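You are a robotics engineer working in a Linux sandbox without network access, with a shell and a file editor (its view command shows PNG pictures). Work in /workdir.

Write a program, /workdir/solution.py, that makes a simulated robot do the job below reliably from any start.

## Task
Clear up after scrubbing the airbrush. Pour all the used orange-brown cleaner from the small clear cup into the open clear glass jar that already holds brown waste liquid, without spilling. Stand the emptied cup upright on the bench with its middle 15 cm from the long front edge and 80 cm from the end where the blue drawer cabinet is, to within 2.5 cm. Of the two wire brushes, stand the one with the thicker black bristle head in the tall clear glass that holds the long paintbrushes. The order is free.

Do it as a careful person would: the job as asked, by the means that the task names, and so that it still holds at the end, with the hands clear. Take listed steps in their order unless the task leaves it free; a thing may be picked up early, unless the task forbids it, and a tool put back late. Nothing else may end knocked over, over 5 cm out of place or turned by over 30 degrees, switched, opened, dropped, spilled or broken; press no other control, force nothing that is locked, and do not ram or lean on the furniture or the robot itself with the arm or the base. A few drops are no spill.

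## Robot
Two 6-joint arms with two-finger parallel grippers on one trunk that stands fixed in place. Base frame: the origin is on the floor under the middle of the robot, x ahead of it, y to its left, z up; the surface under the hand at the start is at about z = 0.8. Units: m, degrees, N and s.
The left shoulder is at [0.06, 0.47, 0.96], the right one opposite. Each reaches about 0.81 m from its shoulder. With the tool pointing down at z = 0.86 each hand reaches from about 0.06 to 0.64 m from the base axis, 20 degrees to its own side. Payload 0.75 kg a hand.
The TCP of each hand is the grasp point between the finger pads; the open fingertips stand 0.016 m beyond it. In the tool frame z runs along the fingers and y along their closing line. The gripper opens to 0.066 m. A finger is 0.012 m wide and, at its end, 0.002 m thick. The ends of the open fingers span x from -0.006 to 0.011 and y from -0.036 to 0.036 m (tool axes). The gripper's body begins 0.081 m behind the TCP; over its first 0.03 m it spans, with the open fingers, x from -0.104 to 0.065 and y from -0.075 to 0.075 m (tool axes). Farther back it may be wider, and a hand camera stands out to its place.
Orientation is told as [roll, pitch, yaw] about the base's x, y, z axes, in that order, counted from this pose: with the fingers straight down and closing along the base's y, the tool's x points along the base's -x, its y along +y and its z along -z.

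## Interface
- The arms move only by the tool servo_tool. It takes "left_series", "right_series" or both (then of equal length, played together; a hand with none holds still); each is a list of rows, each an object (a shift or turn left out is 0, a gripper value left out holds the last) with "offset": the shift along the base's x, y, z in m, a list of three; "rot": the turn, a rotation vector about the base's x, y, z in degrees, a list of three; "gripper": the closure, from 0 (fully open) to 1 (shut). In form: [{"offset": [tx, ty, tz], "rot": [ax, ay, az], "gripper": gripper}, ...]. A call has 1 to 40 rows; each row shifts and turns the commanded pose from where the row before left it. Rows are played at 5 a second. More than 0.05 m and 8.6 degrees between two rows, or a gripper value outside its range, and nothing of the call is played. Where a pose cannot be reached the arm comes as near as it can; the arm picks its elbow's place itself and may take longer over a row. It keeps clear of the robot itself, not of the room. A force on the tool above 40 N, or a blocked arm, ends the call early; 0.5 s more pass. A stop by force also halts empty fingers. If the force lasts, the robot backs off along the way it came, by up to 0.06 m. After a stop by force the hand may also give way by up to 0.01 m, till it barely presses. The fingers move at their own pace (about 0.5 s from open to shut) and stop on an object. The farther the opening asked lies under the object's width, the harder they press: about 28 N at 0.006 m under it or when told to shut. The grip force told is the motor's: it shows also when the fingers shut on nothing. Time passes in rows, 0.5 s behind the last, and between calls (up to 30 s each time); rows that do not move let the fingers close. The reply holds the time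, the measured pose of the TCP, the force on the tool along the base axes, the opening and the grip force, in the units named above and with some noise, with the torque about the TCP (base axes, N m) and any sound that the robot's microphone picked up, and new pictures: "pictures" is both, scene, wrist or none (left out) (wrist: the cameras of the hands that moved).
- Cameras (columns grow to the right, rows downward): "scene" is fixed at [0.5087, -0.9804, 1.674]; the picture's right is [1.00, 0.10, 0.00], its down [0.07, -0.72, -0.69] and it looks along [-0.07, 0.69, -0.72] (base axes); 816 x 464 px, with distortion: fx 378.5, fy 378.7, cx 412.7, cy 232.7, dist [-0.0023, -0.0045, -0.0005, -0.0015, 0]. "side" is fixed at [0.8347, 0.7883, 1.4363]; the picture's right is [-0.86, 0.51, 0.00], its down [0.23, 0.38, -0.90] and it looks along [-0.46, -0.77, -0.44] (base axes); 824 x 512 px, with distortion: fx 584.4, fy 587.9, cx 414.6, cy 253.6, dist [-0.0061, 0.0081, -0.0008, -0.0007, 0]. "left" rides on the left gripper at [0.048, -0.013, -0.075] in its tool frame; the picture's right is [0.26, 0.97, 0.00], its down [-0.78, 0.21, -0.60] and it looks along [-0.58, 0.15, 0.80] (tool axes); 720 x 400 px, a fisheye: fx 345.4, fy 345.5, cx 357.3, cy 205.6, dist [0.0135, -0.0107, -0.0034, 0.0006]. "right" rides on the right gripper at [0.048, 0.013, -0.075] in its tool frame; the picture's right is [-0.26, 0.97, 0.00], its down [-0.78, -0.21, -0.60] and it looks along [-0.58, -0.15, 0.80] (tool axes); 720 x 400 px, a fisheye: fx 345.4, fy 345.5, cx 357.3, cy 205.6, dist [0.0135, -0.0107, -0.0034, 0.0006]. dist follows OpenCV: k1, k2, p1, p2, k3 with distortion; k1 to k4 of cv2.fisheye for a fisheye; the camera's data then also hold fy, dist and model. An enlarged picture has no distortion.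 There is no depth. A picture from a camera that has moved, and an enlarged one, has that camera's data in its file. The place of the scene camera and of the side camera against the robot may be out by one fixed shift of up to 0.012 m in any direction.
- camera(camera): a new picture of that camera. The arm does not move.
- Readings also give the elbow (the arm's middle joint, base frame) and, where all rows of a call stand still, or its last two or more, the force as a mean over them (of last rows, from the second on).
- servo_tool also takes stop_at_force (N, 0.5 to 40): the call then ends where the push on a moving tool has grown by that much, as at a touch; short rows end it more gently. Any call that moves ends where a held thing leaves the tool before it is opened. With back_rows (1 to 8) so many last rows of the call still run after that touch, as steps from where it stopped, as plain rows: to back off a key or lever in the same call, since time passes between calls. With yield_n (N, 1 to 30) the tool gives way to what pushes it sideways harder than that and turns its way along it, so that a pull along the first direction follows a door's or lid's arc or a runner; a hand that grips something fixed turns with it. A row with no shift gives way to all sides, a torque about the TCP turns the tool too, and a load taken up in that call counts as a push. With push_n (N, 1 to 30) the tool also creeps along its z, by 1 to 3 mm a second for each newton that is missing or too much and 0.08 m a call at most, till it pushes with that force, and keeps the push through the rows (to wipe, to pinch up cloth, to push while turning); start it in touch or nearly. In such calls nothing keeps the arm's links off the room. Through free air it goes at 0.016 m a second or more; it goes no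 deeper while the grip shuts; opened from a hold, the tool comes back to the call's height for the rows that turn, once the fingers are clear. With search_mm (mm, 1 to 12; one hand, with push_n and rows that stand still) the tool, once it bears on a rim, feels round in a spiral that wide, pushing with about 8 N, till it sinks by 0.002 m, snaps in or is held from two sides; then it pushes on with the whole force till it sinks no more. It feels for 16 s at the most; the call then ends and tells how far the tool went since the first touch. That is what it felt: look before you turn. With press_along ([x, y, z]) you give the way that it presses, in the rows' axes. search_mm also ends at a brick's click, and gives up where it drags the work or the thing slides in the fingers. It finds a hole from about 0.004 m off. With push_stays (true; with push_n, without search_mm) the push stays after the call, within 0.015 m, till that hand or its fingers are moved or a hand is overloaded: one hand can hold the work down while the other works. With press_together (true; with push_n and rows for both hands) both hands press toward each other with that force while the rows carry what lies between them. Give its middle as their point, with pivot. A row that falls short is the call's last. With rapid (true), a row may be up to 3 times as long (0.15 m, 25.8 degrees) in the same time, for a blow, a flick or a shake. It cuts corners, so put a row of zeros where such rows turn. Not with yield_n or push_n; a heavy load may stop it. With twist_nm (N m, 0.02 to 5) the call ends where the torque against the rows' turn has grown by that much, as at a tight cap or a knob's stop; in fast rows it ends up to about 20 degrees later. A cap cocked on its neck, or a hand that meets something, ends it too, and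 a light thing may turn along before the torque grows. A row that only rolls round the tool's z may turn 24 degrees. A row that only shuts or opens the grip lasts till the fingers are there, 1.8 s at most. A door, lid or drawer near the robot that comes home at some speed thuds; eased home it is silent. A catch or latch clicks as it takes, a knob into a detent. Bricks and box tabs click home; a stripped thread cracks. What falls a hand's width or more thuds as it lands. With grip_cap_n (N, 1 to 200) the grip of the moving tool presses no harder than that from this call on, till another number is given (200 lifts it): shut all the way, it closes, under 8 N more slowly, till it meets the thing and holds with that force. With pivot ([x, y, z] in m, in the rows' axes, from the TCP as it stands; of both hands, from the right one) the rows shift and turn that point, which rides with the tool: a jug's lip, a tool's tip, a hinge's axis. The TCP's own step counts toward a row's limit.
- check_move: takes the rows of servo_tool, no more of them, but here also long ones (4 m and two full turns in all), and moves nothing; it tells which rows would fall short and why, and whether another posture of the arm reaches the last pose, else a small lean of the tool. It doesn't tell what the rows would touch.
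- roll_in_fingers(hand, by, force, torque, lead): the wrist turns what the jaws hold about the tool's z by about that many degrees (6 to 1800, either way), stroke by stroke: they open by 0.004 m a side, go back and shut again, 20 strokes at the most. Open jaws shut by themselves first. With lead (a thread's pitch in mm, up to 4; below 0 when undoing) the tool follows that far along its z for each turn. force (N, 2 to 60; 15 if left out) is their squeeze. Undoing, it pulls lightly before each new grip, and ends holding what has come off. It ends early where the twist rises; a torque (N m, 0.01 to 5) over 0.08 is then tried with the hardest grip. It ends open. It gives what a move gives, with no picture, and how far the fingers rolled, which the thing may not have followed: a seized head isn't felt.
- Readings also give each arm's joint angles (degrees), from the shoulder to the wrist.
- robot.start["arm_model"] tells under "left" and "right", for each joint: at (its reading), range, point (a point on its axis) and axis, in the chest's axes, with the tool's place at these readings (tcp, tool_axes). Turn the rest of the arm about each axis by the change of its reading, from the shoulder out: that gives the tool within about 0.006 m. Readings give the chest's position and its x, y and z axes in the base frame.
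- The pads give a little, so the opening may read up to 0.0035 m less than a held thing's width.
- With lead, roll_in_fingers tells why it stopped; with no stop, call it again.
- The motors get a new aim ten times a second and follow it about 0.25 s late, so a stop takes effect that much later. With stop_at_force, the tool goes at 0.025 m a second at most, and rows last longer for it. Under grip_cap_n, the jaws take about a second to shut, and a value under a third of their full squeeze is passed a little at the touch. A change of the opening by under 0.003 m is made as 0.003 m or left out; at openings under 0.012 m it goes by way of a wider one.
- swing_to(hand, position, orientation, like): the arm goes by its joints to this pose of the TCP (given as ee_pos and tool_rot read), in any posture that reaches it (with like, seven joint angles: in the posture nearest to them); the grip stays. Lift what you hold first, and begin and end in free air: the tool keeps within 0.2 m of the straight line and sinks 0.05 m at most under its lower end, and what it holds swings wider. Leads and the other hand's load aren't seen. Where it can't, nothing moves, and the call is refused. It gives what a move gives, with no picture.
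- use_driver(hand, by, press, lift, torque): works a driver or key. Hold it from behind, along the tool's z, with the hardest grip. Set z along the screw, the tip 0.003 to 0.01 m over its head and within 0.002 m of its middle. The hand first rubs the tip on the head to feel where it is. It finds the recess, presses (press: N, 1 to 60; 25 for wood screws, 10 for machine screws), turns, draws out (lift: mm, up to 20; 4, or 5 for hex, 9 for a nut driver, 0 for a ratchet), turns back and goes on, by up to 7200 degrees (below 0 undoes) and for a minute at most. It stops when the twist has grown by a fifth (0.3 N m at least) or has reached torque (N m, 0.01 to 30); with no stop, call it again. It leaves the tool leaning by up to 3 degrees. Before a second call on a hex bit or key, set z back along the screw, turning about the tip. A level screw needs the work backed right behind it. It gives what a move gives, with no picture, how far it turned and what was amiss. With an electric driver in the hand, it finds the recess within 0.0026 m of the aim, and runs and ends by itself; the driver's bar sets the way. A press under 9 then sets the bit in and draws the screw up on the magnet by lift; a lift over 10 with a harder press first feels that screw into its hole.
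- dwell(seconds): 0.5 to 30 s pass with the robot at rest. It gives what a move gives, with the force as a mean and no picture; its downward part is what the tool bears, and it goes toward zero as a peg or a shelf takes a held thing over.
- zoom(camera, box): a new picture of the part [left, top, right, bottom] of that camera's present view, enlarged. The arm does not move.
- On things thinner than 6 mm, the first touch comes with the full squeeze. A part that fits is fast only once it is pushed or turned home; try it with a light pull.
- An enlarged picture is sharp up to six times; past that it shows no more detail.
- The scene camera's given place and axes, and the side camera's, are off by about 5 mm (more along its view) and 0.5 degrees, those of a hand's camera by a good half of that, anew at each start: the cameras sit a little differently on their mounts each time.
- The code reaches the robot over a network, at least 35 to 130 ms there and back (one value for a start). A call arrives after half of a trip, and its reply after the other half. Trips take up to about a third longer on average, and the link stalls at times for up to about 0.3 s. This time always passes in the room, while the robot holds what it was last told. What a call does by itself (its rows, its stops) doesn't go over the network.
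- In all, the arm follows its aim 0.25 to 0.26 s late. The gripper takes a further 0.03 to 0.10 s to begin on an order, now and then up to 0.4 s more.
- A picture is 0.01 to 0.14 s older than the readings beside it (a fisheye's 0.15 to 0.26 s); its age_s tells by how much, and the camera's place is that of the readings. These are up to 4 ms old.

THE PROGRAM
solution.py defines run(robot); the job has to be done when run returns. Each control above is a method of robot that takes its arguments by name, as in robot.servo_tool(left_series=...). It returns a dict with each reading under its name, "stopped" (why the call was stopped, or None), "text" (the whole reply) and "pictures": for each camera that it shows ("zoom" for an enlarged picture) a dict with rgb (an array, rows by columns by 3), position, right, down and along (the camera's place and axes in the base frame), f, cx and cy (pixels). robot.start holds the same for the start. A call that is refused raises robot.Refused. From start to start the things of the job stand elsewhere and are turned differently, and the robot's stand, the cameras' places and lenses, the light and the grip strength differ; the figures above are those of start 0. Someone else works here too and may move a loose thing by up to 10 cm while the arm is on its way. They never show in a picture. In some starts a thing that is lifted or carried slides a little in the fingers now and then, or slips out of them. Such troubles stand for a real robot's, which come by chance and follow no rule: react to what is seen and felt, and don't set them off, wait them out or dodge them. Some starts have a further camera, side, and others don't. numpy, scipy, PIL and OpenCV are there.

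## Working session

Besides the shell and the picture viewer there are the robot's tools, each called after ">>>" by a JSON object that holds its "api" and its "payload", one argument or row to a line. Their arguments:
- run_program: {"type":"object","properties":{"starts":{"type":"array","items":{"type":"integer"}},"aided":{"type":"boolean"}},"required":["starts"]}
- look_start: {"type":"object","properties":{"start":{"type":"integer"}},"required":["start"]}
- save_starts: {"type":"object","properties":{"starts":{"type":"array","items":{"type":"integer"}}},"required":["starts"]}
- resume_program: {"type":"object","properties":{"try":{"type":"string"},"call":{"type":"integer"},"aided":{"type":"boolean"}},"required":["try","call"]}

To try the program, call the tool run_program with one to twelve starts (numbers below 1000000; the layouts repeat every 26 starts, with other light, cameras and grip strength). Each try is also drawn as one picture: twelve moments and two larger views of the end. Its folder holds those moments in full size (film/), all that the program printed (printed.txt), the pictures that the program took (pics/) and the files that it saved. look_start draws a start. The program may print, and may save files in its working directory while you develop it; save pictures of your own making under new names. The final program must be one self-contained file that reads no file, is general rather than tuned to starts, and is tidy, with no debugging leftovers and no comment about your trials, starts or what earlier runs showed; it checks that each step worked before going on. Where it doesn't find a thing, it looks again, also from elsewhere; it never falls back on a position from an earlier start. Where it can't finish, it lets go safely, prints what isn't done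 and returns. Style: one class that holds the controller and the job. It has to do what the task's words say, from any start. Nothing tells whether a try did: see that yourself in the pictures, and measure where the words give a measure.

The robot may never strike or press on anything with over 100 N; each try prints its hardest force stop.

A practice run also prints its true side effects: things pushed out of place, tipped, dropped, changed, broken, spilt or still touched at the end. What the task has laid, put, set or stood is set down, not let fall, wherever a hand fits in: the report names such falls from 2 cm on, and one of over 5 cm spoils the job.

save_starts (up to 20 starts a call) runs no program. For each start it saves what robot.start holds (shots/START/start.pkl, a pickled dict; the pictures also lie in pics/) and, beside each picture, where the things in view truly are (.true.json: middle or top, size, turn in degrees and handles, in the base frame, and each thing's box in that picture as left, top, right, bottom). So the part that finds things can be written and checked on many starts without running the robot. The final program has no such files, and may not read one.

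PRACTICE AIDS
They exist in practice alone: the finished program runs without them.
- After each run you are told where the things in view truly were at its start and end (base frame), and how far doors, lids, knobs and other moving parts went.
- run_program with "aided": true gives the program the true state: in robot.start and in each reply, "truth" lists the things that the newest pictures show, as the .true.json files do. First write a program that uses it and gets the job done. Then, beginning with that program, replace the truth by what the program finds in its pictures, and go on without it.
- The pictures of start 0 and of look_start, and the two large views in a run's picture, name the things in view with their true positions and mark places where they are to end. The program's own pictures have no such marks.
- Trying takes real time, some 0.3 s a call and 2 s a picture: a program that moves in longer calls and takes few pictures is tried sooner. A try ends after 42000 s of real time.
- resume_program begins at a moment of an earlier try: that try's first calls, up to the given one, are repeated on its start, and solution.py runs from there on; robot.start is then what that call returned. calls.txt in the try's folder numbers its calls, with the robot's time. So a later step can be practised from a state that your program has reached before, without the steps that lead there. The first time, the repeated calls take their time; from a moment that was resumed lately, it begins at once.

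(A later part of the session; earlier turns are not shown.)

```bash
cd /workdir && cat src/d_control.py
```

```text
class Cleanup:
    """The robot's controller and the job."""

    def __init__(self, robot):
        self.robot = robot
        self.reading = robot.start
        self.arms = {hand: self.read_arm(hand) for hand in HANDS}
        self.errors = {camera: np.zeros(len(HAND_DOUBT)) for camera in robot.start["pictures"]}
        self.fixed = [camera for camera in self.errors if camera not in HANDS]
        self.tints = dict.fromkeys(self.errors, 1.0)
        self.first = {camera: self.balance(camera, picture) for camera, picture in robot.start["pictures"].items()}
        self.views, self.links, self.grains = [], [], []
        self.plane = self.bare = self.goal = None
        self.places, self.missing = {}, []
        self.paintbrushes, self.handle = circle(1, 0), X

    # ------------------------------------------------------------ readings

    def read_arm(self, hand):
        start = self.robot.start
        model, origin, chest = start["arm_model"][hand], start["chest position"], np.array(start["chest axes"])
        limits = np.radians(model["range"])[JOINTS] + [LIMIT_MARGIN, -LIMIT_MARGIN]
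        limits[[2, 4], 0] = LEAST_ELBOW, LEAST_WRIST
        return Record(zero=np.radians(model["at"])[JOINTS], limits=limits,
                      points=np.array(model["point"])[JOINTS] @ chest + origin,
                      axes=unit(np.array(model["axis"])[JOINTS] @ chest),
                      tcp=model["tcp"] @ chest + origin, rot=from_axes(model["tool_axes"] @ chest),
                      lag=np.zeros(6), drift=np.zeros(6), held=None, point=None, slant=None, load=np.zeros((0, 3)))

    def read_pose(self, hand):
        """The TCP's place and turn as they are read, and joint angles that agree with them."""
        place = np.array(self.reading[hand + "_ee_pos"])
        rot = Rotation.from_euler("xyz", self.reading[hand + "_tool_rot"], degrees=True).as_matrix() @ aim(0.0)
        q = np.radians(self.reading[hand + "_joint angles"])[JOINTS]
        near, near_rot, points, axes = forward(self.arms[hand], q)
        change = np.c_[np.cross(axes, near - points), 0.2 * np.array(axes)]
        miss = np.r_[place - near, 0.2 * to_vector(rot @ near_rot.T)]
        return place, rot, q + np.linalg.solve(change @ change.T + 1e-5 * np.eye(6), change @ miss)

    def offsets(self, hand):
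        """What the joint readings are off by: always, and in the posture of the last look."""
        return self.errors[hand][:6] + self.arms[hand].drift

    def joints(self, hand):
        return self.read_pose(hand)[2] + self.offsets(hand)

    def pose(self, hand, q=None):
        """The TCP's calibrated place and turn, now or at the given joint angles."""
        place, rot, _, _ = forward(self.arms[hand], self.joints(hand) if q is None else q)
        return place + self.errors[hand][12:], rot

    def solve(self, hand, place, rot):
        return inverse(self.arms[hand], place - self.errors[hand][12:], rot)

    def opening(self, hand):
        return self.reading[hand + "_width"]

    # ------------------------------------------------------------ motion

    def servo(self, hand, rows, **options):
        self.reading = self.robot.servo_tool(**{hand + "_series": rows}, **options)
        return self.reading["stopped"]

    def grip(self, hand, opening, force=200):
        closure = float(np.clip(1 - opening / FULL_OPENING, 0, 1))
        self.servo(hand, [{"gripper": closure}] * 8, grip_cap_n=force)

    def play(self, hand, q):
        """How far each joint trails its command before friction lets it move."""
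        arm = self.arms[hand]
        reach = norm((forward(arm, q)[0] - arm.points[1])[:2])
        return np.array([0.15, 0.25 + 1.3 * reach, 0.3, 0.15, 0.2, 0.15]) * DEG

    def follow(self, hand, path, chunk=12, **options):
        """Go through joint angles, one to a row; each chunk starts from the measured pose."""
        arm = self.arms[hand]
        before = self.joints(hand)
        for part in np.array_split(path, -(-len(path) // chunk)):
            q, lag = self.joints(hand), arm.lag
            aims = [q + lag]
            for goal in part + np.linspace(1, 0, len(part) + 1)[1:, None] ** 2 * (q - before):
                play = self.play(hand, goal)
                lag, q = np.clip(lag + 6 * (goal - q), -play, play), goal
                aims += list(self.sweep(hand, aims[-1], goal + lag, 0.045, 8 * DEG))
            places, rots, _, _ = forward(arm, np.array(aims) - self.offsets(hand))
            rows = [{"offset": shift.tolist(), "rot": (spin / DEG).tolist()}
                    for shift, spin in zip(np.diff(places, axis=0), to_vector(rots[1:] @ inv(rots[:-1])))]
            stopped = self.servo(hand, rows + [{}], **options)
            arm.lag, before = np.clip(aims[-1] - self.joints(hand), -play, play), part[-1]
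            if stopped:
                return stopped
        return None

    def sweep(self, hand, start, goal, step=0.035, swing=6.5 * DEG):
        """Evenly spaced joint angles from start to goal."""
        places, rots = self.pose(hand, np.linspace(start, goal, 9))
        pace = max(norm(np.diff(places, axis=0)).max() / step, norm(to_vector(rots[1:] @ inv(rots[:-1]))).max() / swing)
        return np.linspace(start, goal, int(8 * pace) + 2)[1:]

    def line(self, hand, place, rot, step=0.02, swing=5 * DEG, start=None):
        """Joint angles that take the TCP straight to a pose."""
        here, here_rot = self.pose(hand, start)
        spin = to_vector(rot @ here_rot.T)
        parts = np.linspace(0, 1, int(max(norm(place - here) / step, norm(spin) / swing)) + 2)[1:, None]
        return self.solve(hand, here + parts * (place - here), from_vector(parts * spin) @ here_rot)

    def go(self, hand, path, **options):
        if slack(self.arms[hand], path).min() < min(-LIMIT_MARGIN, slack(self.arms[hand], self.joints(hand))):
            raise RuntimeError(f"the {hand} arm cannot reach that far")
        stopped = self.follow(hand, path, **options)
        if stopped:
            raise RuntimeError(f"the {hand} arm {stopped}")

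    def move(self, hand, place, rot, step=0.02, within=None):
        """Go straight to a pose; with a tolerance, make up for what the soft joints fall short."""
        for _ in range(6 if within else 1):
            self.go(hand, self.line(hand, place, rot, step))
            if within and norm(self.pose(hand)[0] - place) < within:
                break

    def rise(self, hand, height, step=0.012):
        place, rot = self.pose(hand)
        path = self.line(hand, place + height * Z, rot, step)
        self.go(hand, path[:max(1, np.cumprod(slack(self.arms[hand], path) > -LIMIT_MARGIN).sum())])

    def body(self, hand, q, opening=None, load=None):
        """Points on the hand, its load and the underside of its forearm."""
        arm = self.arms[hand]
        place, rot, joints, _ = forward(arm, q)
        shape = np.vstack([hand_shape(self.opening(hand) if opening is None else opening),
                           arm.load if load is None else load])
        forearm = np.moveaxis(np.linspace(joints[2], joints[4], 12), 0, -2) - 0.03 * Z
        aside = 0.025 * unit(np.cross(Z, joints[4] - joints[2]))[..., None, :]
        return np.concatenate([place[..., None, :] + shape @ inv(rot), forearm - aside, forearm + aside], -2)

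    def clearance(self, hand, q, ignore=(), opening=None, load=None):
        """The gap between the arm and all on the bench; with the bench ignored, the fingers may touch it."""
        points = self.body(hand, q, opening, load)
        gap = points[..., 2] - BENCH - LOW_THINGS
        if "bench" in ignore:
            gap[norm(points - self.pose(hand, q)[0][..., None, :]) < 0.06] = 1
            gap += (LOW_THINGS + 0.01) * (self.room(points) > 0.005)
        for name, centre in self.places.items():
            if name not in ignore:
                local, (radius, height) = points - centre, OUTLINES[name]
                gap = np.minimum(gap, np.maximum(norm(local[..., :2]) - radius, local[..., 2] - height))
                if name == "glass":
                    gap = np.minimum(gap, paintbrush_gap(local, self.paintbrushes))
        return gap.min(-1)

    def room(self, points):
        """How far the bare wood reaches around these points."""
        step = self.plane[1, 0, 0] - self.plane[0, 0, 0]
        cells = np.clip(((points - self.plane[0, 0])[..., :2] / step).astype(int), 0, np.array(self.bare.shape) - 1)
        return self.bare[cells[..., 0], cells[..., 1]]

    def elbow_room(self, points):
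        """How far these points are from the end of the bare wood and from the things of the job."""
        return reduce(np.minimum, [norm(points - place) - OUTLINES[name][0] for name, place in self.places.items()],
                      self.room(points))

    def ways_out(self, hand, q):
        """Paths from a posture: none, straight up or back, and on to a posture higher than all on the bench."""
        arm, (place, rot) = self.arms[hand], self.pose(hand, q)
        ways = [q[None]]
        for way, length in ((Z, 0.1), (-rot[:, 2], 0.1), (Z, 0.25), (Z - rot[:, 2], 0.14)):
            path = np.vstack([q, self.line(hand, place + length * way, rot, start=q)])
            while len(path) > 1 and not passable(arm, path, -LIMIT_MARGIN / 2):
                path = path[:-1]
            ways.append(path)
        for path in ways[:]:
            out = (self.pose(hand, path[-1])[0] - arm.points[1]) * [1, 1, 0]
            above = arm.points[1] * [1, 1, 0] + unit(out) * np.clip(norm(out), 0.25, 0.5) + (BENCH + 0.35) * Z
            high = self.solve(hand, above, aim(angle_about(Z, X, out), 20 * DEG))
            ways.append(np.vstack([path, self.sweep(hand, path[-1], np.r_[high[:5], path[-1, 5]])]))
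        return ways

    def travel(self, hand, goal):
        """Go to a posture by the shortest of several ways that keeps clear."""
        start = self.joints(hand)
        wanted = min(0.035, self.clearance(hand, np.array([start, goal])).min() - 0.002)
        pairs = product(self.ways_out(hand, start), self.ways_out(hand, goal))
        best = Record(gap=-1.0)
        for out, back in sorted(pairs, key=lambda pair: len(pair[0]) + len(pair[1])):
            across = self.sweep(hand, out[-1], back[-1], 0.03, 6 * DEG)
            path = np.vstack([out[1:], across, back[-2::-1]])
            gap = self.clearance(hand, path).min()
            if gap > best.gap + 0.001:
                best = Record(gap=gap, path=path)
            if gap >= wanted:
                break
        if best.gap < min(0.006, wanted):
            raise RuntimeError(f"there is no clear way for the {hand} arm")
        if norm(goal - start) > 25 * DEG:
            self.arms[hand].drift = np.zeros(6)
        self.go(hand, self.eased(hand, np.vstack([start, best.path])))

    def eased(self, hand, path):
        """The same path in shorter steps where it comes near something."""
        gap = self.clearance(hand, path)
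        pace = np.clip(np.minimum(gap[1:], gap[:-1]) / 0.04, 0.3, 1)
        return np.vstack([self.sweep(hand, a, b, 0.036 * share, 7 * DEG * share)
                          for a, b, share in zip(path, path[1:], pace)])

    def level_way(self, hand, place, rot):
        """The lowest clear path that takes a held thing round the shoulder to a pose without tipping it."""
        arm, start = self.arms[hand], self.joints(hand)
        ends, rots = map(np.array, zip(self.pose(hand), (place, rot)))
        out = (ends - arm.points[1]) * [1, 1, 0]
        bearings = angle_about(Z, X, out)
        headings = bearings + angle_about(Z, np.cross(Z, out), rots[:, :, 1])
        slopes = turn(Z, -headings) @ rots
        wanted = min(0.02, self.clearance(hand, np.array([start, self.solve(hand, place, rot)])).min() - 0.003)
        parts = np.linspace(0, 1, int(max(norm(out[1] - out[0]) / 0.015, np.ptp(headings) / (4 * DEG))) + 3)
        rots = turn(Z, np.interp(parts, [0, 1], headings)) @ from_vector(
            parts[:, None] * to_vector(slopes[1] @ slopes[0].T)) @ slopes[0]
        for height, bulge in zip(*combinations(np.arange(0.04, 0.34, 0.04), [0, -0.05, 0.05, -0.1])):
            reach = np.interp(parts, [0, 1], norm(out)) + bulge * np.sin(np.pi * parts)
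            places = arm.points[1] + reach[:, None] * (turn(Z, np.interp(parts, [0, 1], bearings)) @ X)
            places[:, 2] = np.interp(parts, [0, 1], np.maximum(ends[:, 2], BENCH + height))
            across = self.solve(hand, places, rots)
            path = np.vstack([self.line(hand, places[0], rots[0], 0.015), across[1:],
                              self.line(hand, place, rot, 0.015, start=across[-1])])
            if passable(arm, path, -LIMIT_MARGIN) and self.clearance(hand, path).min() >= wanted:
                return path
        return None

    def carry(self, hand, *poses):
        """Carry a thing to the first of these poses that has a level way; return which it was."""
        for number, pose in enumerate(poses):
            path = self.level_way(hand, *pose)
            if path is not None:
                self.go(hand, path, chunk=18)
                return number
        raise RuntimeError(f"there is no clear way to carry the {self.arms[hand].held}")

    def watch(self, hand, target, stand=None):
        """Point a hand's camera at a target, from above a stand or else from the hand's parking place."""
        arm = self.arms[hand]
        out = 0.24 * X if stand is None else (stand - arm.points[1]) * [1, 1, 0]
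        reach, roll = combinations(np.linspace(0.22, np.clip(norm(out), 0.22, 0.6), 6), HEADINGS[::2])
        places = arm.points[1] * [1, 1, 0] + reach[:, None] * unit(out) + (BENCH + 0.33) * Z
        sights = unit(target - places)
        rots = aim(angle_about(Z, X, sights), np.arccos(-sights[:, 2])) @ turn(Z, roll) @ turn(Y, SIGHT)
        q = self.solve(hand, places, rots)
        self.travel(hand, q[choose(f"the {hand} hand finds no place to look from",
                                   10 * reach - 0.1 * norm(q - self.joints(hand)) - 0.2 * np.abs(q[:, 3]),
                                   slack(arm, q) > 0, self.clearance(hand, q) > 0.03)])

    def park(self, hand, target=None):
        """Draw a hand back in front of its shoulder, facing the middle of the bench or a target."""
        arm = self.arms[hand]
        if arm.held == "cup":
            place = np.r_[arm.points[1, :2] + [0.3, 0], BENCH + 0.17]
            self.carry(hand, *[(place, aim(heading * DEG, arm.slant)) for heading in (60, -60, 100, -100)])
        else:
            self.watch(hand, np.array([0.45, 0.0, BENCH]) if target is None else target)

    # ------------------------------------------------------------ cameras and calibration

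    def balance(self, camera, picture):
        """Take a camera's colour cast from the bare wood in front of the robot; return the picture without it."""
        image, seen = flatten(self.new_view(camera, picture), grid((0.28, -0.5), (0.48, 0.5), 0.004))
        if seen.sum() > 500:
            tint = WOOD / (np.median(image[seen], 0) + 1)
            self.tints[camera] = np.clip(tint / tint.min(), 1, 1.35)
        return self.new_view(camera, picture)

    def new_view(self, camera, picture):
        rgb = np.minimum(picture["rgb"] * self.tints[camera], 255).astype(np.uint8)
        view = Record(camera=camera, rgb=rgb, dist=picture.get("dist"),
                      fisheye=picture.get("model") == "fisheye", centre=np.array([picture["cx"], picture["cy"]]),
                      focal=np.array([picture["f"], picture.get("fy", picture["f"])]),
                      offset=np.array(picture["position"]), q=None, free=None, error=np.zeros(6),
                      axes=from_axes([picture["right"], picture["down"], picture["along"]]))
        if camera in HANDS:
            place, rot, view.q = self.read_pose(camera)
            view.offset, view.axes = (view.offset - place) @ rot, rot.T @ view.axes
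            view.error += self.arms[camera].drift
        self.place_view(view)
        if camera in HANDS:
            view.free = self.beside_fingers(view)
        return view

    def place_view(self, view):
        """Set a picture's calibrated pose; return how it turns and shifts with each error."""
        error = self.errors[view.camera]
        mount = error[6:12]
        place, rot, points, axes = np.zeros(3), np.eye(3), np.zeros((6, 3)), np.zeros((6, 3))
        if view.q is not None:
            place, rot, points, axes = forward(self.arms[view.camera], view.q + error[:6] + view.error)
        view.place = place + rot @ (view.offset + mount[3:]) + error[12:]
        view.rot = rot @ from_vector(mount[:3]) @ view.axes
        by_joints = np.c_[axes, np.cross(axes, view.place - points)].T
        return np.c_[by_joints, np.kron(np.eye(2), rot), np.eye(6)[:, 3:], by_joints]

    def beside_fingers(self, view):
        """The part of a hand's picture that its fingers and the lens's rim leave free."""
        place, rot = self.pose(view.camera)
        shape = hand_shape(self.opening(view.camera) + 1e-4)
        shape = shape[shape[:, 2] > -0.062]
        outline = np.zeros(view.rgb.shape[:2], np.uint8)
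        for side in (-1, 1):
            finger = shape[shape[:, 1] * side > 0, None] + 0.008 * np.r_[np.eye(3), -np.eye(3)]
            pixels = project(view, place + finger.reshape(-1, 3) @ rot.T)
            cv2.fillConvexPoly(outline, cv2.convexHull(pixels.astype(np.int32)), 1)
        grey = morph(~wooden(view.rgb) & (view.rgb.max(-1) < 130), cv2.MORPH_OPEN, 2)
        hidden = morph(grey & (outline > 0), cv2.MORPH_DILATE, 3)
        if view.fisheye:
            hidden |= norm(np.indices(hidden.T.shape).T - view.centre) > hidden.shape[1] / 2 - 10
        return (~hidden).astype(np.uint8)

    def picture(self, camera):
        return self.new_view(camera, self.robot.camera(camera=camera)["pictures"][camera])

    def outlook(self, camera):
        """A camera's present pose and lens, without a new picture."""
        view = Record(**vars(self.first[camera]))
        if camera in HANDS:
            view.q, view.error = self.read_pose(camera)[2], self.arms[camera].drift
        self.place_view(view)
        return view

    def close_ups(self, cameras, points):
        """Enlarged pictures of these points from those of the cameras that have them in view."""
        views = []
        for camera in cameras:
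            whole = self.outlook(camera)
            pixels = project(whole, points)
            if in_picture(whole, pixels).mean() > 0.4:
                size = np.array(whole.rgb.shape[1::-1])
                frame = np.r_[np.maximum(pixels.min(0) - 12, 0), np.minimum(pixels.max(0) + 12, size)]
                reply = self.robot.zoom(camera=camera, box=[int(edge) for edge in frame])
                views.append(self.new_view(camera, reply["pictures"]["zoom"]))
        return views

    def adjust(self, rounds):
        """Fit the errors of joints and mounts so that all pictures agree on the bench's grain."""
        errors = list(self.errors.values()) + [view.error for view in self.views]
        doubt = np.concatenate([HAND_DOUBT if camera in HANDS else FIXED_DOUBT for camera in self.errors]
                               + [POSTURE_DOUBT] * len(self.views))
        slots = np.split(np.arange(len(doubt)), np.cumsum([len(error) for error in errors])[:-1])
        slot = {id(error): numbers for error, numbers in zip(errors, slots)}
        for _ in range(rounds):
            effect = {id(view): self.place_view(view) for view in self.views}
            stiffness, pull = np.diag(doubt ** -2), -np.concatenate(errors) / doubt ** 2
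            for (one, rays), (other, other_rays) in self.links:
                (spots, change), (other_spots, other_change) = bench_hits(one, rays), bench_hits(other, other_rays)
                miss = spots - other_spots
                weight = 1 / np.hypot(0.0015, norm(miss) * min(1.5, 0.001 / np.median(norm(miss))))
                change = np.concatenate([change @ effect[id(one)], -other_change @ effect[id(other)]], -1)
                change = (change * weight[:, None, None]).reshape(miss.size, -1)
                numbers = np.concatenate([slot[id(error)] for view in (one, other)
                                          for error in (self.errors[view.camera], view.error)])
                np.add.at(stiffness, np.ix_(numbers, numbers), change.T @ change)
                np.add.at(pull, numbers, -change.T @ (miss * weight[:, None]).ravel())
            step = np.linalg.solve(stiffness, pull)
            for error, numbers in zip(errors, slots):
                error += step[numbers]
        for view in self.views:
            self.place_view(view)

    def link(self, new, known, plane, reach, most):
        """Tie a picture to those that share most of the bench with it; return how many it was tied to."""
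        shared = sorted(known, key=lambda other: -(other.mask[::4, ::4] * new.mask[::4, ::4]).sum())
        links = [match_grain(new, other, plane, reach) for other in shared[:most]]
        links = [link for link in links if link]
        self.links += links
        return len(links)

    def calibrate(self, views):
        self.views = list(views)
        for step, reach in ((0.0025, 0.09), (0.0015, 0.012)):
            self.plane, self.links = grid((0.12, -1.1), (0.82, 0.8), step), []
            self.grains = [grain(view, self.plane) for view in views]
            for count, new in enumerate(self.grains):
                self.link(new, self.grains[:count], self.plane, reach, 6)
            self.adjust(6)
        tied = {id(view): view.camera for link in self.links for view, _ in link}
        return all(list(tied.values()).count(hand) >= 3 for hand in HANDS)

    def look(self, hand):
        """A hand's picture, which also refines the calibration for this posture."""
        self.reading = self.robot.dwell(seconds=0.5)
        view = self.picture(hand)
        if self.link(grain(view, self.plane), self.grains, self.plane, 0.012, 3):
            self.views.append(view)
            self.adjust(3)
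            self.arms[hand].drift = view.error.copy()
        return view

    def survey(self):
        """Picture the bench from above in varied postures and calibrate on these pictures."""
        views = [self.first[hand] for hand in HANDS]
        for hand in HANDS:
            shoulder = self.arms[hand].points[1]
            inward = -np.sign(shoulder[1])
            for ahead, aside, height, heading, tilt in SURVEY:
                place = np.r_[shoulder[:2] + [ahead, inward * aside], BENCH + height]
                self.travel(hand, self.solve(hand, place, aim(inward * heading * DEG, tilt * DEG)))
                self.reading = self.robot.dwell(seconds=0.5)
                views.append(self.picture(hand))
            self.park(hand)
            self.reading = self.robot.dwell(seconds=0.5)
            views.append(self.picture(hand))
        views = [self.picture(camera) for camera in self.fixed] + views
        if not self.calibrate(views):
            raise RuntimeError("the cameras could not be calibrated on the bench")
        return views
```

```bash
cd /workdir && cat src/e_find.py
```

```text
    # ------------------------------------------------------------ finding things

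    def take_stock(self):
        """Calibrate, chart the bench, and find the things of the job."""
        views = self.survey()
        step = self.plane[1, 0, 0] - self.plane[0, 0, 0]
        wood = wood_chart(views, self.plane)
        top = morph(morph(wood, cv2.MORPH_OPEN, 0.009 / step), cv2.MORPH_CLOSE, 0.03 / step)
        normals, offsets = zip(first_edge(top, self.plane), first_edge(top.T, self.plane.swapaxes(0, 1)))
        self.goal = np.r_[np.linalg.solve(normals, np.add(offsets, [FROM_FRONT, FROM_END])), BENCH]
        _, patches, sizes, _ = cv2.connectedComponentsWithStats(morph(~wood, cv2.MORPH_OPEN, 1).astype(np.uint8))
        bare = (patches == 0) | (sizes[patches, cv2.CC_STAT_AREA] * step ** 2 < 0.0005)
        self.bare = cv2.distanceTransform(bare.astype(np.uint8), cv2.DIST_L2, 3) * step
        self.missing = ["jar", "glass", "cup", "brush"]
        for name in self.missing[:]:
            self.locate(name, views, grid(*WORKSPACE, 0.005).reshape(-1, 3))

    def examine(self, name, spot, hand=None):
        """Measure a thing near a spot in enlarged pictures, or None; a working hand's camera counts most."""
        radius, height = OUTLINES[name]
        radius = 0.05 if name == "brush" else radius + 0.012
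        views = self.close_ups(self.errors, spot + np.vstack([circle(radius, 0), circle(radius, 1.2 * height)]))
        if len(views) < 2:
            return None
        fits = [best_fit(name, [view], spot, 0.014) for view in views]
        spots, scores = np.array([fit.spot for fit in fits]), np.array([fit.score for fit in fits])
        sights = unit(spot + height / 2 * Z - [view.place for view in views])
        agree = norm(np.cross(spots[:, None] - spots, sights)) < 0.008
        support = np.sort(agree * scores)[:, -2:].mean(-1)
        if support.max() < LEAST_FIT[name]:
            return None
        trust = agree[np.argmax(support + 0.01 * (agree @ scores))] * np.clip(scores / LEAST_FIT[name] - 0.8, 0, 0.4)
        trust *= [8 if view.camera == hand else 1 for view in views]
        weights = trust[:, None, None] * (np.eye(2) - sights[:, :2, None] * sights[:, None, :2])
        place = np.r_[np.linalg.solve(weights.sum(0), apply(weights, spots[:, :2]).sum(0)), BENCH]
        return Record(place=place, axis=fits[trust.argmax()].axis, views=[views[k] for k in np.flatnonzero(trust)])

    def locate(self, name, views, spots):
        """Try the spots where these pictures suggest a missing thing; tell whether it was at one of them."""
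        for other, place in self.places.items():
            if other not in self.missing:
                spots = spots[norm(spots - place) > OUTLINES[other][0] + 0.005]
        for spot in likely_spots(name, views, spots)[:3]:
            found = self.examine(name, spot)
            if found and name == "brush":
                self.handle = wire_way(found.views, found.place, found.axis)
            if found and name == "glass":
                self.paintbrushes = paintbrush_sides(views + found.views, found.place)
            if found and (name != "brush" or self.handle is not None):
                self.places[name] = found.place
                self.missing.remove(name)
                return True
        return False

    def look_round(self, target, stands):
        """Whole pictures of a place from all cameras, and from the hands above each of these stands."""
        views = []
        for hand in HANDS:
            self.park(hand, target)
        for hand in [hand for hand in HANDS if self.arms[hand].held != "cup"]:
            for stand in stands:
                self.watch(hand, target, stand)
                views.append(self.look(hand))
            self.park(hand, target)
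        return views + [self.look(hand) for hand in HANDS] + [self.picture(camera) for camera in self.fixed]

    def find(self, name):
        """Search for a missing thing: near where it was last, then from other places and all over the bench."""
        low, high = np.array(WORKSPACE)
        spots = grid(low, high, 0.005).reshape(-1, 3)
        centre = self.places.get(name, spots.mean(0))
        for reach, stands in ((0.16, circle(0.12, 0, 2)), (0.25, circle(0.2, 0, 3)), (1.5, circle(0.3, 0, 4))):
            if self.locate(name, self.look_round(centre, centre + stands), spots[norm(spots - centre) < reach]):
                return
        raise RuntimeError(f"the {name} is nowhere to be seen")

    def lose(self, name):
        if name not in self.missing:
            self.missing.append(name)

    def confirm(self, name, hand):
        """Check that a thing is still where it was, and refine its place for this hand."""
        found = self.examine(name, self.places[name], hand)
        if not found or norm(found.place - self.places[name]) > 0.012:
            self.lose(name)
            raise RuntimeError(f"the {name} is no longer where it was")
        self.places[name] = found.place
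        if name == "brush":
            wire = wire_way(found.views, found.place, found.axis)
            if wire is not None and wire @ self.handle > np.cos(25 * DEG):
                self.handle = wire
            elif abs(found.axis @ self.handle) < np.cos(25 * DEG):
                self.lose(name)
                raise RuntimeError("the brush has turned")

    def see_cup_in_hand(self, hand):
        """Measure how the cup sits in the fingers; tell whether its floor shows, as it does when empty."""
        self.insist("cup")
        arm, (place, rot) = self.arms[hand], self.pose(hand)
        views = self.close_ups([hand], place + rot @ arm.load.mean(0) + box(*[(-0.025, 0.025)] * 3, 1))
        for view in views:
            view.free = None
        known = best = np.r_[arm.point, arm.slant]
        for step in (0.002, 0.001, 0.0005):
            seats = best + np.transpose(combinations(*[range(-3, 4)] * 4)) * step * [1, 1, 1, 40]
            rots = rot @ inv(aim(0.0, seats[:, 3]))
            feet = place + seats[:, :3] @ rot.T - CUP_HEIGHT * rots[..., 2]
            score = outline_fit(views, PROFILES["cup"], feet, step / 2, rots)[0].sum(0)
            k = np.argmax(score - 0.045 * norm((seats - known) / [0.01, 0.005, 0.01, 0.4]) ** 2)
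            best = seats[k]
        if score[k] > 0.3:
            arm.point, arm.slant = best[:3], best[3]
        return outline_fit(views, CUP_FLOOR, feet[k] + box(*[(-0.002, 0.002)] * 3, 0.0007), 0.0003, rots[k])[0].max() > 0.6

    def see_brush_in_hand(self, hand):
        self.insist("brush")

    def see_brush_in_glass(self, hand):
        """Look for the upright brush's head in the glass: from where the hand is, then from above."""
        glass = self.places["glass"]
        heads = box((-0.024, 0.024), (-0.024, 0.024), (0.08, 0.102), 0.002)
        heads = heads[norm(heads[:, :2]) < GLASS_RADIUS - HEAD_RADIUS]
        for stand in [None, *(glass + circle(0.04, 0, 3))]:
            if stand is not None:
                self.watch(hand, glass + 0.1 * Z, stand)
            views = self.close_ups(self.errors, glass + 1.5 * heads - 0.045 * Z)
            if views and head_fit(views, glass + heads, unit(heads * [1.5, 1.5, 1]))[0].max() > LEAST_FIT["brush"]:
                return
        self.lose("brush")
        raise RuntimeError("the brush does not show in the glass")
```

```bash
cd /workdir && cat src/f_job.py
```

```text
    # ------------------------------------------------------------ taking and leaving

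    def holder(self, name):
        """The hand that still holds a thing, going by its opening, or None."""
        for hand, arm in self.arms.items():
            if arm.held == name:
                if GRIPS[name].least < self.opening(hand) < GRIPS[name].most:
                    return hand
                arm.held, arm.load = None, np.zeros((0, 3))
                self.places[name] = np.r_[self.pose(hand)[0][:2], BENCH]
                self.lose(name)
        return None

    def insist(self, name):
        if not self.holder(name):
            raise RuntimeError(f"the {name} is not in the hand")

    def seize(self, hand, name, shape):
        """Shut the fingers on a thing, given as points in the room, and lift it a little."""
        arm = self.arms[hand]
        self.grip(hand, 0, GRIPS[name].force)
        place, rot = self.pose(hand)
        arm.held, arm.load = name, (shape - place) @ rot
        self.insist(name)
        del self.places[name]
        self.rise(hand, 0.045, 0.008)
        self.insist(name)

    def release(self, hand, spot):
        arm = self.arms[hand]
        self.grip(hand, GRIPS[arm.held].ready, GRIPS[arm.held].force)
        self.places[arm.held] = spot
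        arm.held, arm.load = None, np.zeros((0, 3))

    # ------------------------------------------------------------ the brush

    def brush_grip(self, head, rot, final):
        """The TCP's place with the fingertips on the bench beside the head; beside its tip for the final grip."""
        tips = apply(rot[..., None, :, :], FINGERTIP + box((-0.006, 0.006), (-0.005, 0.005), (0, 0), 1))
        pinch = rot @ (FINGERTIP - HEAD_RADIUS * Z - 0.008 * final * X)
        return head - pinch * [1, 1, 0] - tips[..., 2:].min(-2) * Z

    def brush_postures(self, hand, head, rot, final):
        """Joint angles for these grips on a lying brush, and their clearance; none where out of reach."""
        place = self.brush_grip(head, rot, final)
        q = np.stack([self.solve(hand, stop, rot) for stop in (place + 0.045 * Z, place, stand_off(place, rot, 0.01),
                                                               stand_off(place, rot, 0.06))], 1)
        fits = passable(self.arms[hand], q)
        gap = np.full(len(q), -1.0)
        for part in np.array_split(np.flatnonzero(fits), fits.sum() // 200 + 1):
            gap[part] = self.clearance(hand, q[part], ["bench"], 0.04, np.zeros((0, 3))).min(-1)
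        return q[:, 1], gap

    def glass_gap(self, points):
        """How far points are from the glass's wall and from the paintbrushes in it."""
        local = points - self.places["glass"]
        wall = np.hypot(norm(local[..., :2]) - GLASS_RADIUS, np.maximum(local[..., 2] - GLASS_HEIGHT, 0)) - 0.0015
        return np.minimum(wall, paintbrush_gap(local, self.paintbrushes))

    def way_in(self, hand, head, slant):
        """The path that lowers a brush, held like this, deepest into the glass, and its cost; or None."""
        arm, mouth = self.arms[hand], self.places["glass"] + GLASS_HEIGHT * Z
        free = -unit(self.paintbrushes.mean(0))
        brush = brush_shape(head, X @ aim(0.0, slant))
        shape = np.vstack([hand_shape(GRIPS["brush"].ready), brush])
        heading, slope, lean = combinations(angle_about(Z, X, free) + np.arange(-70, 71, 10) * DEG,
                                            np.array([-22, -11, 0, 8, 14, 20, 25]) * DEG, np.array([-12, 0, 12]) * DEG)
        rots = aim(heading, slant - np.pi / 2 + slope, lean)
        spots = around(mouth, 0.012, 0.004)

        def options(anchor, heights):
            k, spot, height = combinations(range(len(rots)), range(len(spots)), heights)
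            place = spots[spot] + height[:, None] * Z - rots[k] @ anchor
            q = self.solve(hand, place, rots[k])
            keep = slack(arm, q) > 0
            gap = np.ones(len(q))
            for part in np.array_split(shape[np.argsort(-shape[:, 2])], 36):
                k, place, q = k[keep], place[keep], q[keep]
                gap = np.minimum(gap[keep], self.glass_gap(place[:, None] + part @ inv(rots[k])).min(-1))
                foot = place + rots[k] @ brush[-1] - mouth
                keep = (gap > 0.004) & (norm(foot[:, :2]) < GLASS_RADIUS - 0.006)
            return place[keep], rots[k[keep]], q[keep], gap[keep], foot[keep]

        above, above_rot, above_q, above_gap, above_foot = options(brush[9], [0.05])
        outside = self.solve(hand, above + 0.06 * free + 0.005 * Z, above_rot)
        for side in turn(Z, np.radians([70, -70])) @ free:
            outside = np.where(slack(arm, outside)[:, None] > 0, outside, self.solve(hand, above + 0.05 * side, above_rot))
        entry_cost = norm(above_foot[:, :2] - 0.005 * free[:2]) - 2 * np.minimum(above_gap, 0.012)
        entry_cost[slack(arm, outside) < 0] = np.inf
        if not np.isfinite(entry_cost).any():
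            return None
        inside, rot, q, gap, foot = options(FINGERTIP, [-0.018, -0.015, -0.012, -0.009, -0.005, 0.002, 0.015])
        cost = foot[:, 2] - 1.5 * np.minimum(gap, 0.006)
        for k in np.argsort(cost)[np.unique((np.linspace(0, 1, 150, endpoint=False) ** 3 * len(cost)).astype(int))[:len(cost)]]:
            j = np.argmin(entry_cost + 0.02 * norm(above_q - q[k]))
            over = np.vstack([outside[j], self.line(hand, above[j], above_rot[j], 0.008, start=outside[j])])
            down = self.line(hand, inside[k], rot[k], 0.005, start=above_q[j])
            path = np.vstack([over, down])
            if (passable(arm, path) and self.clearance(hand, path[::3], ["glass"], load=brush).min() > 0.01
                    and self.glass_gap(self.body(hand, path, GRIPS["brush"].ready, brush)).min() > 0.0035):
                return Record(cost=cost[k] + 0.2 * entry_cost[j], over=over, down=down)
        return None

    def plan_way_in(self, hand):
        way = self.way_in(hand, self.arms[hand].point, self.arms[hand].slant)
        if not way:
            raise RuntimeError("there is no clear way into the glass")
        return way

    def inserter(self):
        """The hand that can lower the brush deeper into the glass."""
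        slant = GRIPS["brush"].slant
        rot = aim(0.0, slant)
        head = (HEAD_RADIUS * Z - self.brush_grip(np.zeros(3), rot, True)) @ rot
        ways = [self.way_in(hand, head, slant) for hand in HANDS]
        return HANDS[choose("neither hand can get into the glass", [-way.cost if way else 0 for way in ways],
                            [way is not None for way in ways])]

    def plan_brush_grip(self, inserter):
        """The inserting hand's slanted grip if the brush lies right for it, else any hand's grip."""
        head, heading = self.places["brush"], angle_about(Z, X, self.handle)
        rot = aim(np.array([heading]), GRIPS["brush"].slant)
        if self.brush_postures(inserter, head, rot, True)[1][0] > 0.008:
            return Record(hand=inserter, rot=rot[0], final=True)
        flip, skew, tilt, lean = np.radians(combinations([0, 180], range(-36, 37, 12), range(-36, 46, 9), range(-24, 25, 6)))
        rot = aim(heading + flip + skew, tilt, lean)
        gap = np.concatenate([self.brush_postures(hand, head, rot, False)[1] for hand in HANDS])
        awkward = np.tile(0.12 * lean ** 2 + 0.03 * skew ** 2 + 0.002 * np.abs(tilt) + 0.0003 * flip, 2)
        hand, k = divmod(choose("the brush lies where no hand gets at it", np.minimum(gap, 0.02) - awkward,
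                                gap > 0.004), len(rot))
        return Record(hand=HANDS[hand], rot=rot[k], final=False)

    def take_brush(self, inserter):
        """Pick the brush up by its head; tell whether this is the grip that takes it into the glass."""
        grip = self.plan_brush_grip(inserter)
        hand, rot = grip.hand, grip.rot
        place = self.brush_grip(self.places["brush"], rot, grip.final)
        self.make_way(hand, self.places["brush"])
        self.grip(hand, 0.04)
        self.travel(hand, self.solve(hand, stand_off(place, rot, 0.06), rot))
        self.look(hand)
        for distance in (0.06, 0.01):
            self.move(hand, stand_off(place, rot, distance), rot, 0.008, 0.004)
            handle = self.handle
            self.confirm("brush", hand)
            rot = turn(Z, angle_about(Z, handle, self.handle)) @ rot
            place = self.brush_grip(self.places["brush"], rot, grip.final)
        self.grip(hand, 0.018 + HEAD_LENGTH * abs(self.handle @ rot[:, 1]))
        self.move(hand, stand_off(place, rot, 0), rot, 0.004, 0.0015)
        self.move(hand, place - 0.002 * Z, rot, 0.002)
        head, handle = self.places["brush"] + HEAD_RADIUS * Z, unit(np.cross(Z, rot[:, 1]))
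        self.arms[hand].point, self.arms[hand].slant = (head - place) @ rot, GRIPS["brush"].slant
        self.seize(hand, "brush", brush_shape(head, handle * np.sign(handle @ self.handle)))
        return grip.final

    def lay_brush(self, inserter):
        """Lay the held brush on bare wood, turned so that the inserting hand can take it at a slant."""
        hand = self.holder("brush")
        arm, (here, rot) = self.arms[hand], self.pose(hand)
        spots = self.plane[::20, ::20].reshape(-1, 3)
        spots = spots[(self.elbow_room(spots) > 0.04) & (norm(spots - here) < 0.35)]
        spot, heading = combinations(range(len(spots)), HEADINGS[::2])
        head, handle = spots[spot], turn(Z, heading) @ X
        rots = turn(Z, heading - angle_about(Z, X, rot @ (arm.load[-1] - arm.load[0]))) @ rot
        q, gap = self.brush_postures(hand, head, rots, False)
        slanted, slanted_gap = self.brush_postures(inserter, head, aim(heading, GRIPS["brush"].slant), True)
        ease = np.minimum(slack(arm, q), slack(self.arms[inserter], slanted))
        merit = (np.minimum(gap, 0.02) + 2 * np.clip(slanted_gap, -0.02, 0.02) + 0.05 * np.clip(ease, 0, 0.3)
                 + 0.2 * np.minimum(self.elbow_room(head), 0.07) - 0.02 * norm(head - here) - 0.002 * norm(q - self.joints(hand)))
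        k = choose("there is no room to lay the brush down", merit, gap > 0.008, self.elbow_room(head + 0.08 * handle) > 0.02)
        place = self.pose(hand, q[k])[0]
        self.travel(hand, self.solve(hand, place + 0.045 * Z, rots[k]))
        self.move(hand, place + 0.012 * Z, rots[k], 0.008, 0.002)
        self.move(hand, place + 0.001 * Z, rots[k], 0.002)
        self.release(hand, head[k])
        self.handle = handle[k]
        self.rise(hand, 0.06)
        self.grip(hand, FULL_OPENING)
        self.confirm("brush", hand)

    def stand_brush(self):
        if not self.holder("brush"):
            inserter = self.inserter()
            for _ in range(3):
                if self.take_brush(inserter):
                    break
                self.lay_brush(inserter)
            self.insist("brush")
        hand = self.holder("brush")
        self.make_way(hand, self.places["glass"] + GLASS_HEIGHT / 2 * Z)
        self.confirm("glass", hand)
        self.travel(hand, self.plan_way_in(hand).over[0])
        self.look(hand)
        self.confirm("glass", hand)
        self.see_brush_in_hand(hand)
        way = self.plan_way_in(hand)
        self.travel(hand, way.over[0])
        self.go(hand, way.over)
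        self.confirm("glass", hand)
        self.see_brush_in_hand(hand)
        self.go(hand, way.down[:-4], chunk=7)
        for q in way.down[[-5, -1]]:
            self.move(hand, *self.pose(hand, q), 0.003, 0.002)
        self.insist("brush")
        self.release(hand, self.places["glass"])
        self.go(hand, np.vstack([way.over, way.down])[-2::-1])
        self.grip(hand, FULL_OPENING)
        self.see_brush_in_glass(hand)

    # ------------------------------------------------------------ the cup

    def cup_pose(self, hand, foot, point, slant):
        """The best pose of the TCP for a cup that stands at foot, with its rim's middle at point of the tool."""
        arm, rot = self.arms[hand], aim(HEADINGS, slant)
        place = foot + CUP_HEIGHT * Z - rot @ point
        q = np.stack([self.solve(hand, place + height * Z, rot) for height in (0, 0.03, 0.06)], 1)
        gap = self.clearance(hand, q[:, 0], ["bench", "cup"], GRIPS["cup"].ready)
        k = choose("the hand finds no room at the cup", np.minimum(gap, 0.025) - 0.005 * np.abs(q[:, 0, 5])
                   + 0.05 * np.minimum(slack(arm, q).min(-1), 0.15), passable(arm, q), gap > 0)
        return place[k], rot[k]

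    def take_cup(self):
        """Pick the cup up by its rim, unless it is held already; return the hand."""
        if self.holder("cup"):
            return self.holder("cup")
        hand, slant = self.nearer_hands(self.places["jar"])[0], GRIPS["cup"].slant
        self.make_way(hand, self.places["cup"])
        place, rot = self.cup_pose(hand, self.places["cup"], CUP_RIM, slant)
        self.travel(hand, self.solve(hand, stand_off(place, rot, 0.08), rot))
        self.look(hand)
        self.confirm("cup", hand)
        self.grip(hand, GRIPS["cup"].ready)
        self.move(hand, stand_off(place, rot, 0.02), rot, 0.01, 0.003)
        self.confirm("cup", hand)
        foot = self.places["cup"]
        place = foot + CUP_HEIGHT * Z - rot @ CUP_RIM
        self.move(hand, place + 0.018 * Z, rot, 0.006, 0.002)
        self.move(hand, place, rot, 0.004, 0.0015)
        self.arms[hand].point, self.arms[hand].slant = CUP_RIM, slant
        self.seize(hand, "cup", foot + np.vstack([circle(0.014, 0, 8), circle(CUP_RADIUS, CUP_HEIGHT, 8)]))
        self.see_cup_in_hand(hand)
        return hand

    def pouring_path(self, hand):
        """Joint angles that tip the held cup about its lip over the middle of the jar."""
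        arm = self.arms[hand]
        tip = np.r_[np.arange(0, 20, 2.5), np.arange(20, 85, 1.5), np.arange(86, 121, 3)] * DEG
        ahead = (turn(Z, HEADINGS) @ X)[:, None]
        height = JAR_HEIGHT + np.interp(tip / DEG, [0, 20, 40, 75], [0.04, 0.037, 0.03, 0.014])
        lip = self.places["jar"] + height[:, None] * Z
        rim = lip + CUP_RADIUS * (np.sin(tip)[:, None] * Z - np.cos(tip)[:, None] * ahead)
        rot = aim(HEADINGS[:, None], arm.slant - tip)
        q = self.solve(hand, rim - rot @ arm.point, rot)
        gap = self.clearance(hand, q[:, ::4], ["jar", "bench"]).min(-1)
        merit = np.minimum(gap, 0.03) + 0.1 * np.minimum(slack(arm, q).min(-1), 0.25) - 0.004 * norm(q[:, 0] - self.joints(hand))
        return q[choose("there is no room to pour", merit, passable(arm, q), gap > 0)]

    def empty_cup(self):
        hand = self.take_cup()
        self.make_way(hand, self.places["jar"])
        place, rot = self.pose(hand, self.pouring_path(hand)[0])
        self.carry(hand, (place + 0.015 * Z, rot))
        self.look(hand)
        self.see_cup_in_hand(hand)
        self.confirm("jar", hand)
        path = self.pouring_path(hand)
        self.move(hand, *self.pose(hand, path[0]), 0.005, 0.002)
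        self.go(hand, path[1:9])
        self.confirm("jar", hand)
        self.go(hand, path[9:], chunk=16)
        self.reading = self.robot.dwell(seconds=3)
        self.go(hand, path[-2::-2], chunk=18)
        self.rise(hand, 0.015)
        if not self.see_cup_in_hand(hand):
            raise RuntimeError("the cup does not look empty")

    def stand_cup(self):
        hand = self.take_cup()
        arm = self.arms[hand]
        place, rot = self.cup_pose(hand, self.goal, arm.point, arm.slant)
        self.carry(hand, (place + 0.045 * Z, rot))
        self.move(hand, place + 0.015 * Z, rot, 0.008, 0.003)
        self.look(hand)
        self.see_cup_in_hand(hand)
        rot = aim(angle_about(Z, Y, rot[:, 1]), arm.slant)
        place = self.goal + CUP_HEIGHT * Z - rot @ arm.point
        self.move(hand, place + 0.008 * Z, rot, 0.004, 0.002)
        self.move(hand, place - 0.001 * Z, rot, 0.002)
        self.release(hand, self.goal)
        self.rise(hand, 0.06, 0.008)
        self.grip(hand, FULL_OPENING)
        self.watch(hand, self.goal, self.goal - 0.1 * X)
        self.look(hand)
        self.confirm("cup", hand)
        if norm(self.places["cup"] - self.goal) > PLACE_TOLERANCE:
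            raise RuntimeError("the cup stands beside its place")

    # ------------------------------------------------------------ the whole job

    def nearer_hands(self, point):
        return sorted(HANDS, key=lambda hand: norm(self.arms[hand].points[1] - point))

    def make_way(self, hand, target):
        """Park the other hand with its camera on the place where this one is to work."""
        other = HANDS[1 - HANDS.index(hand)]
        self.park(other, target)
        self.look(other)

    def back_off(self):
        """After a trouble: note what has left the hands, and lift empty fingers off the bench."""
        for hand, arm in self.arms.items():
            if arm.held:
                self.holder(arm.held)
            height = self.pose(hand)[0][2] - BENCH
            if not arm.held and height < 0.06:
                self.grip(hand, self.opening(hand) + 0.012)
                self.rise(hand, 0.07 - height)

    def attempt(self, step, tries):
        """Do a step; after a trouble, back off, find what has gone missing and try again."""
        for count in range(tries):
            try:
                if count:
                    self.back_off()
                for name in self.missing[:]:
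                    self.find(name)
                step()
                return True
            except (RuntimeError, self.robot.Refused) as trouble:
                print(f"Trouble: {trouble}.")
        return False

    def clear_hands(self):
        for hand in HANDS:
            self.park(hand)
            self.grip(hand, FULL_OPENING)

    def run(self):
        ready = self.attempt(self.take_stock, 2)
        done = {"standing the brush in the glass": ready and self.attempt(self.stand_brush, 6),
                "emptying the cup": ready and self.attempt(self.empty_cup, 5),
                "standing the cup at its place": ready and self.attempt(self.stand_cup, 4)}
        done["clearing the hands"] = self.attempt(self.clear_hands, 2)
        left = [part for part, finished in done.items() if not finished]
        print("Not done: " + "; ".join(left) + "." if left else "The job is done.")


def run(robot):
    Cleanup(robot).run()
```

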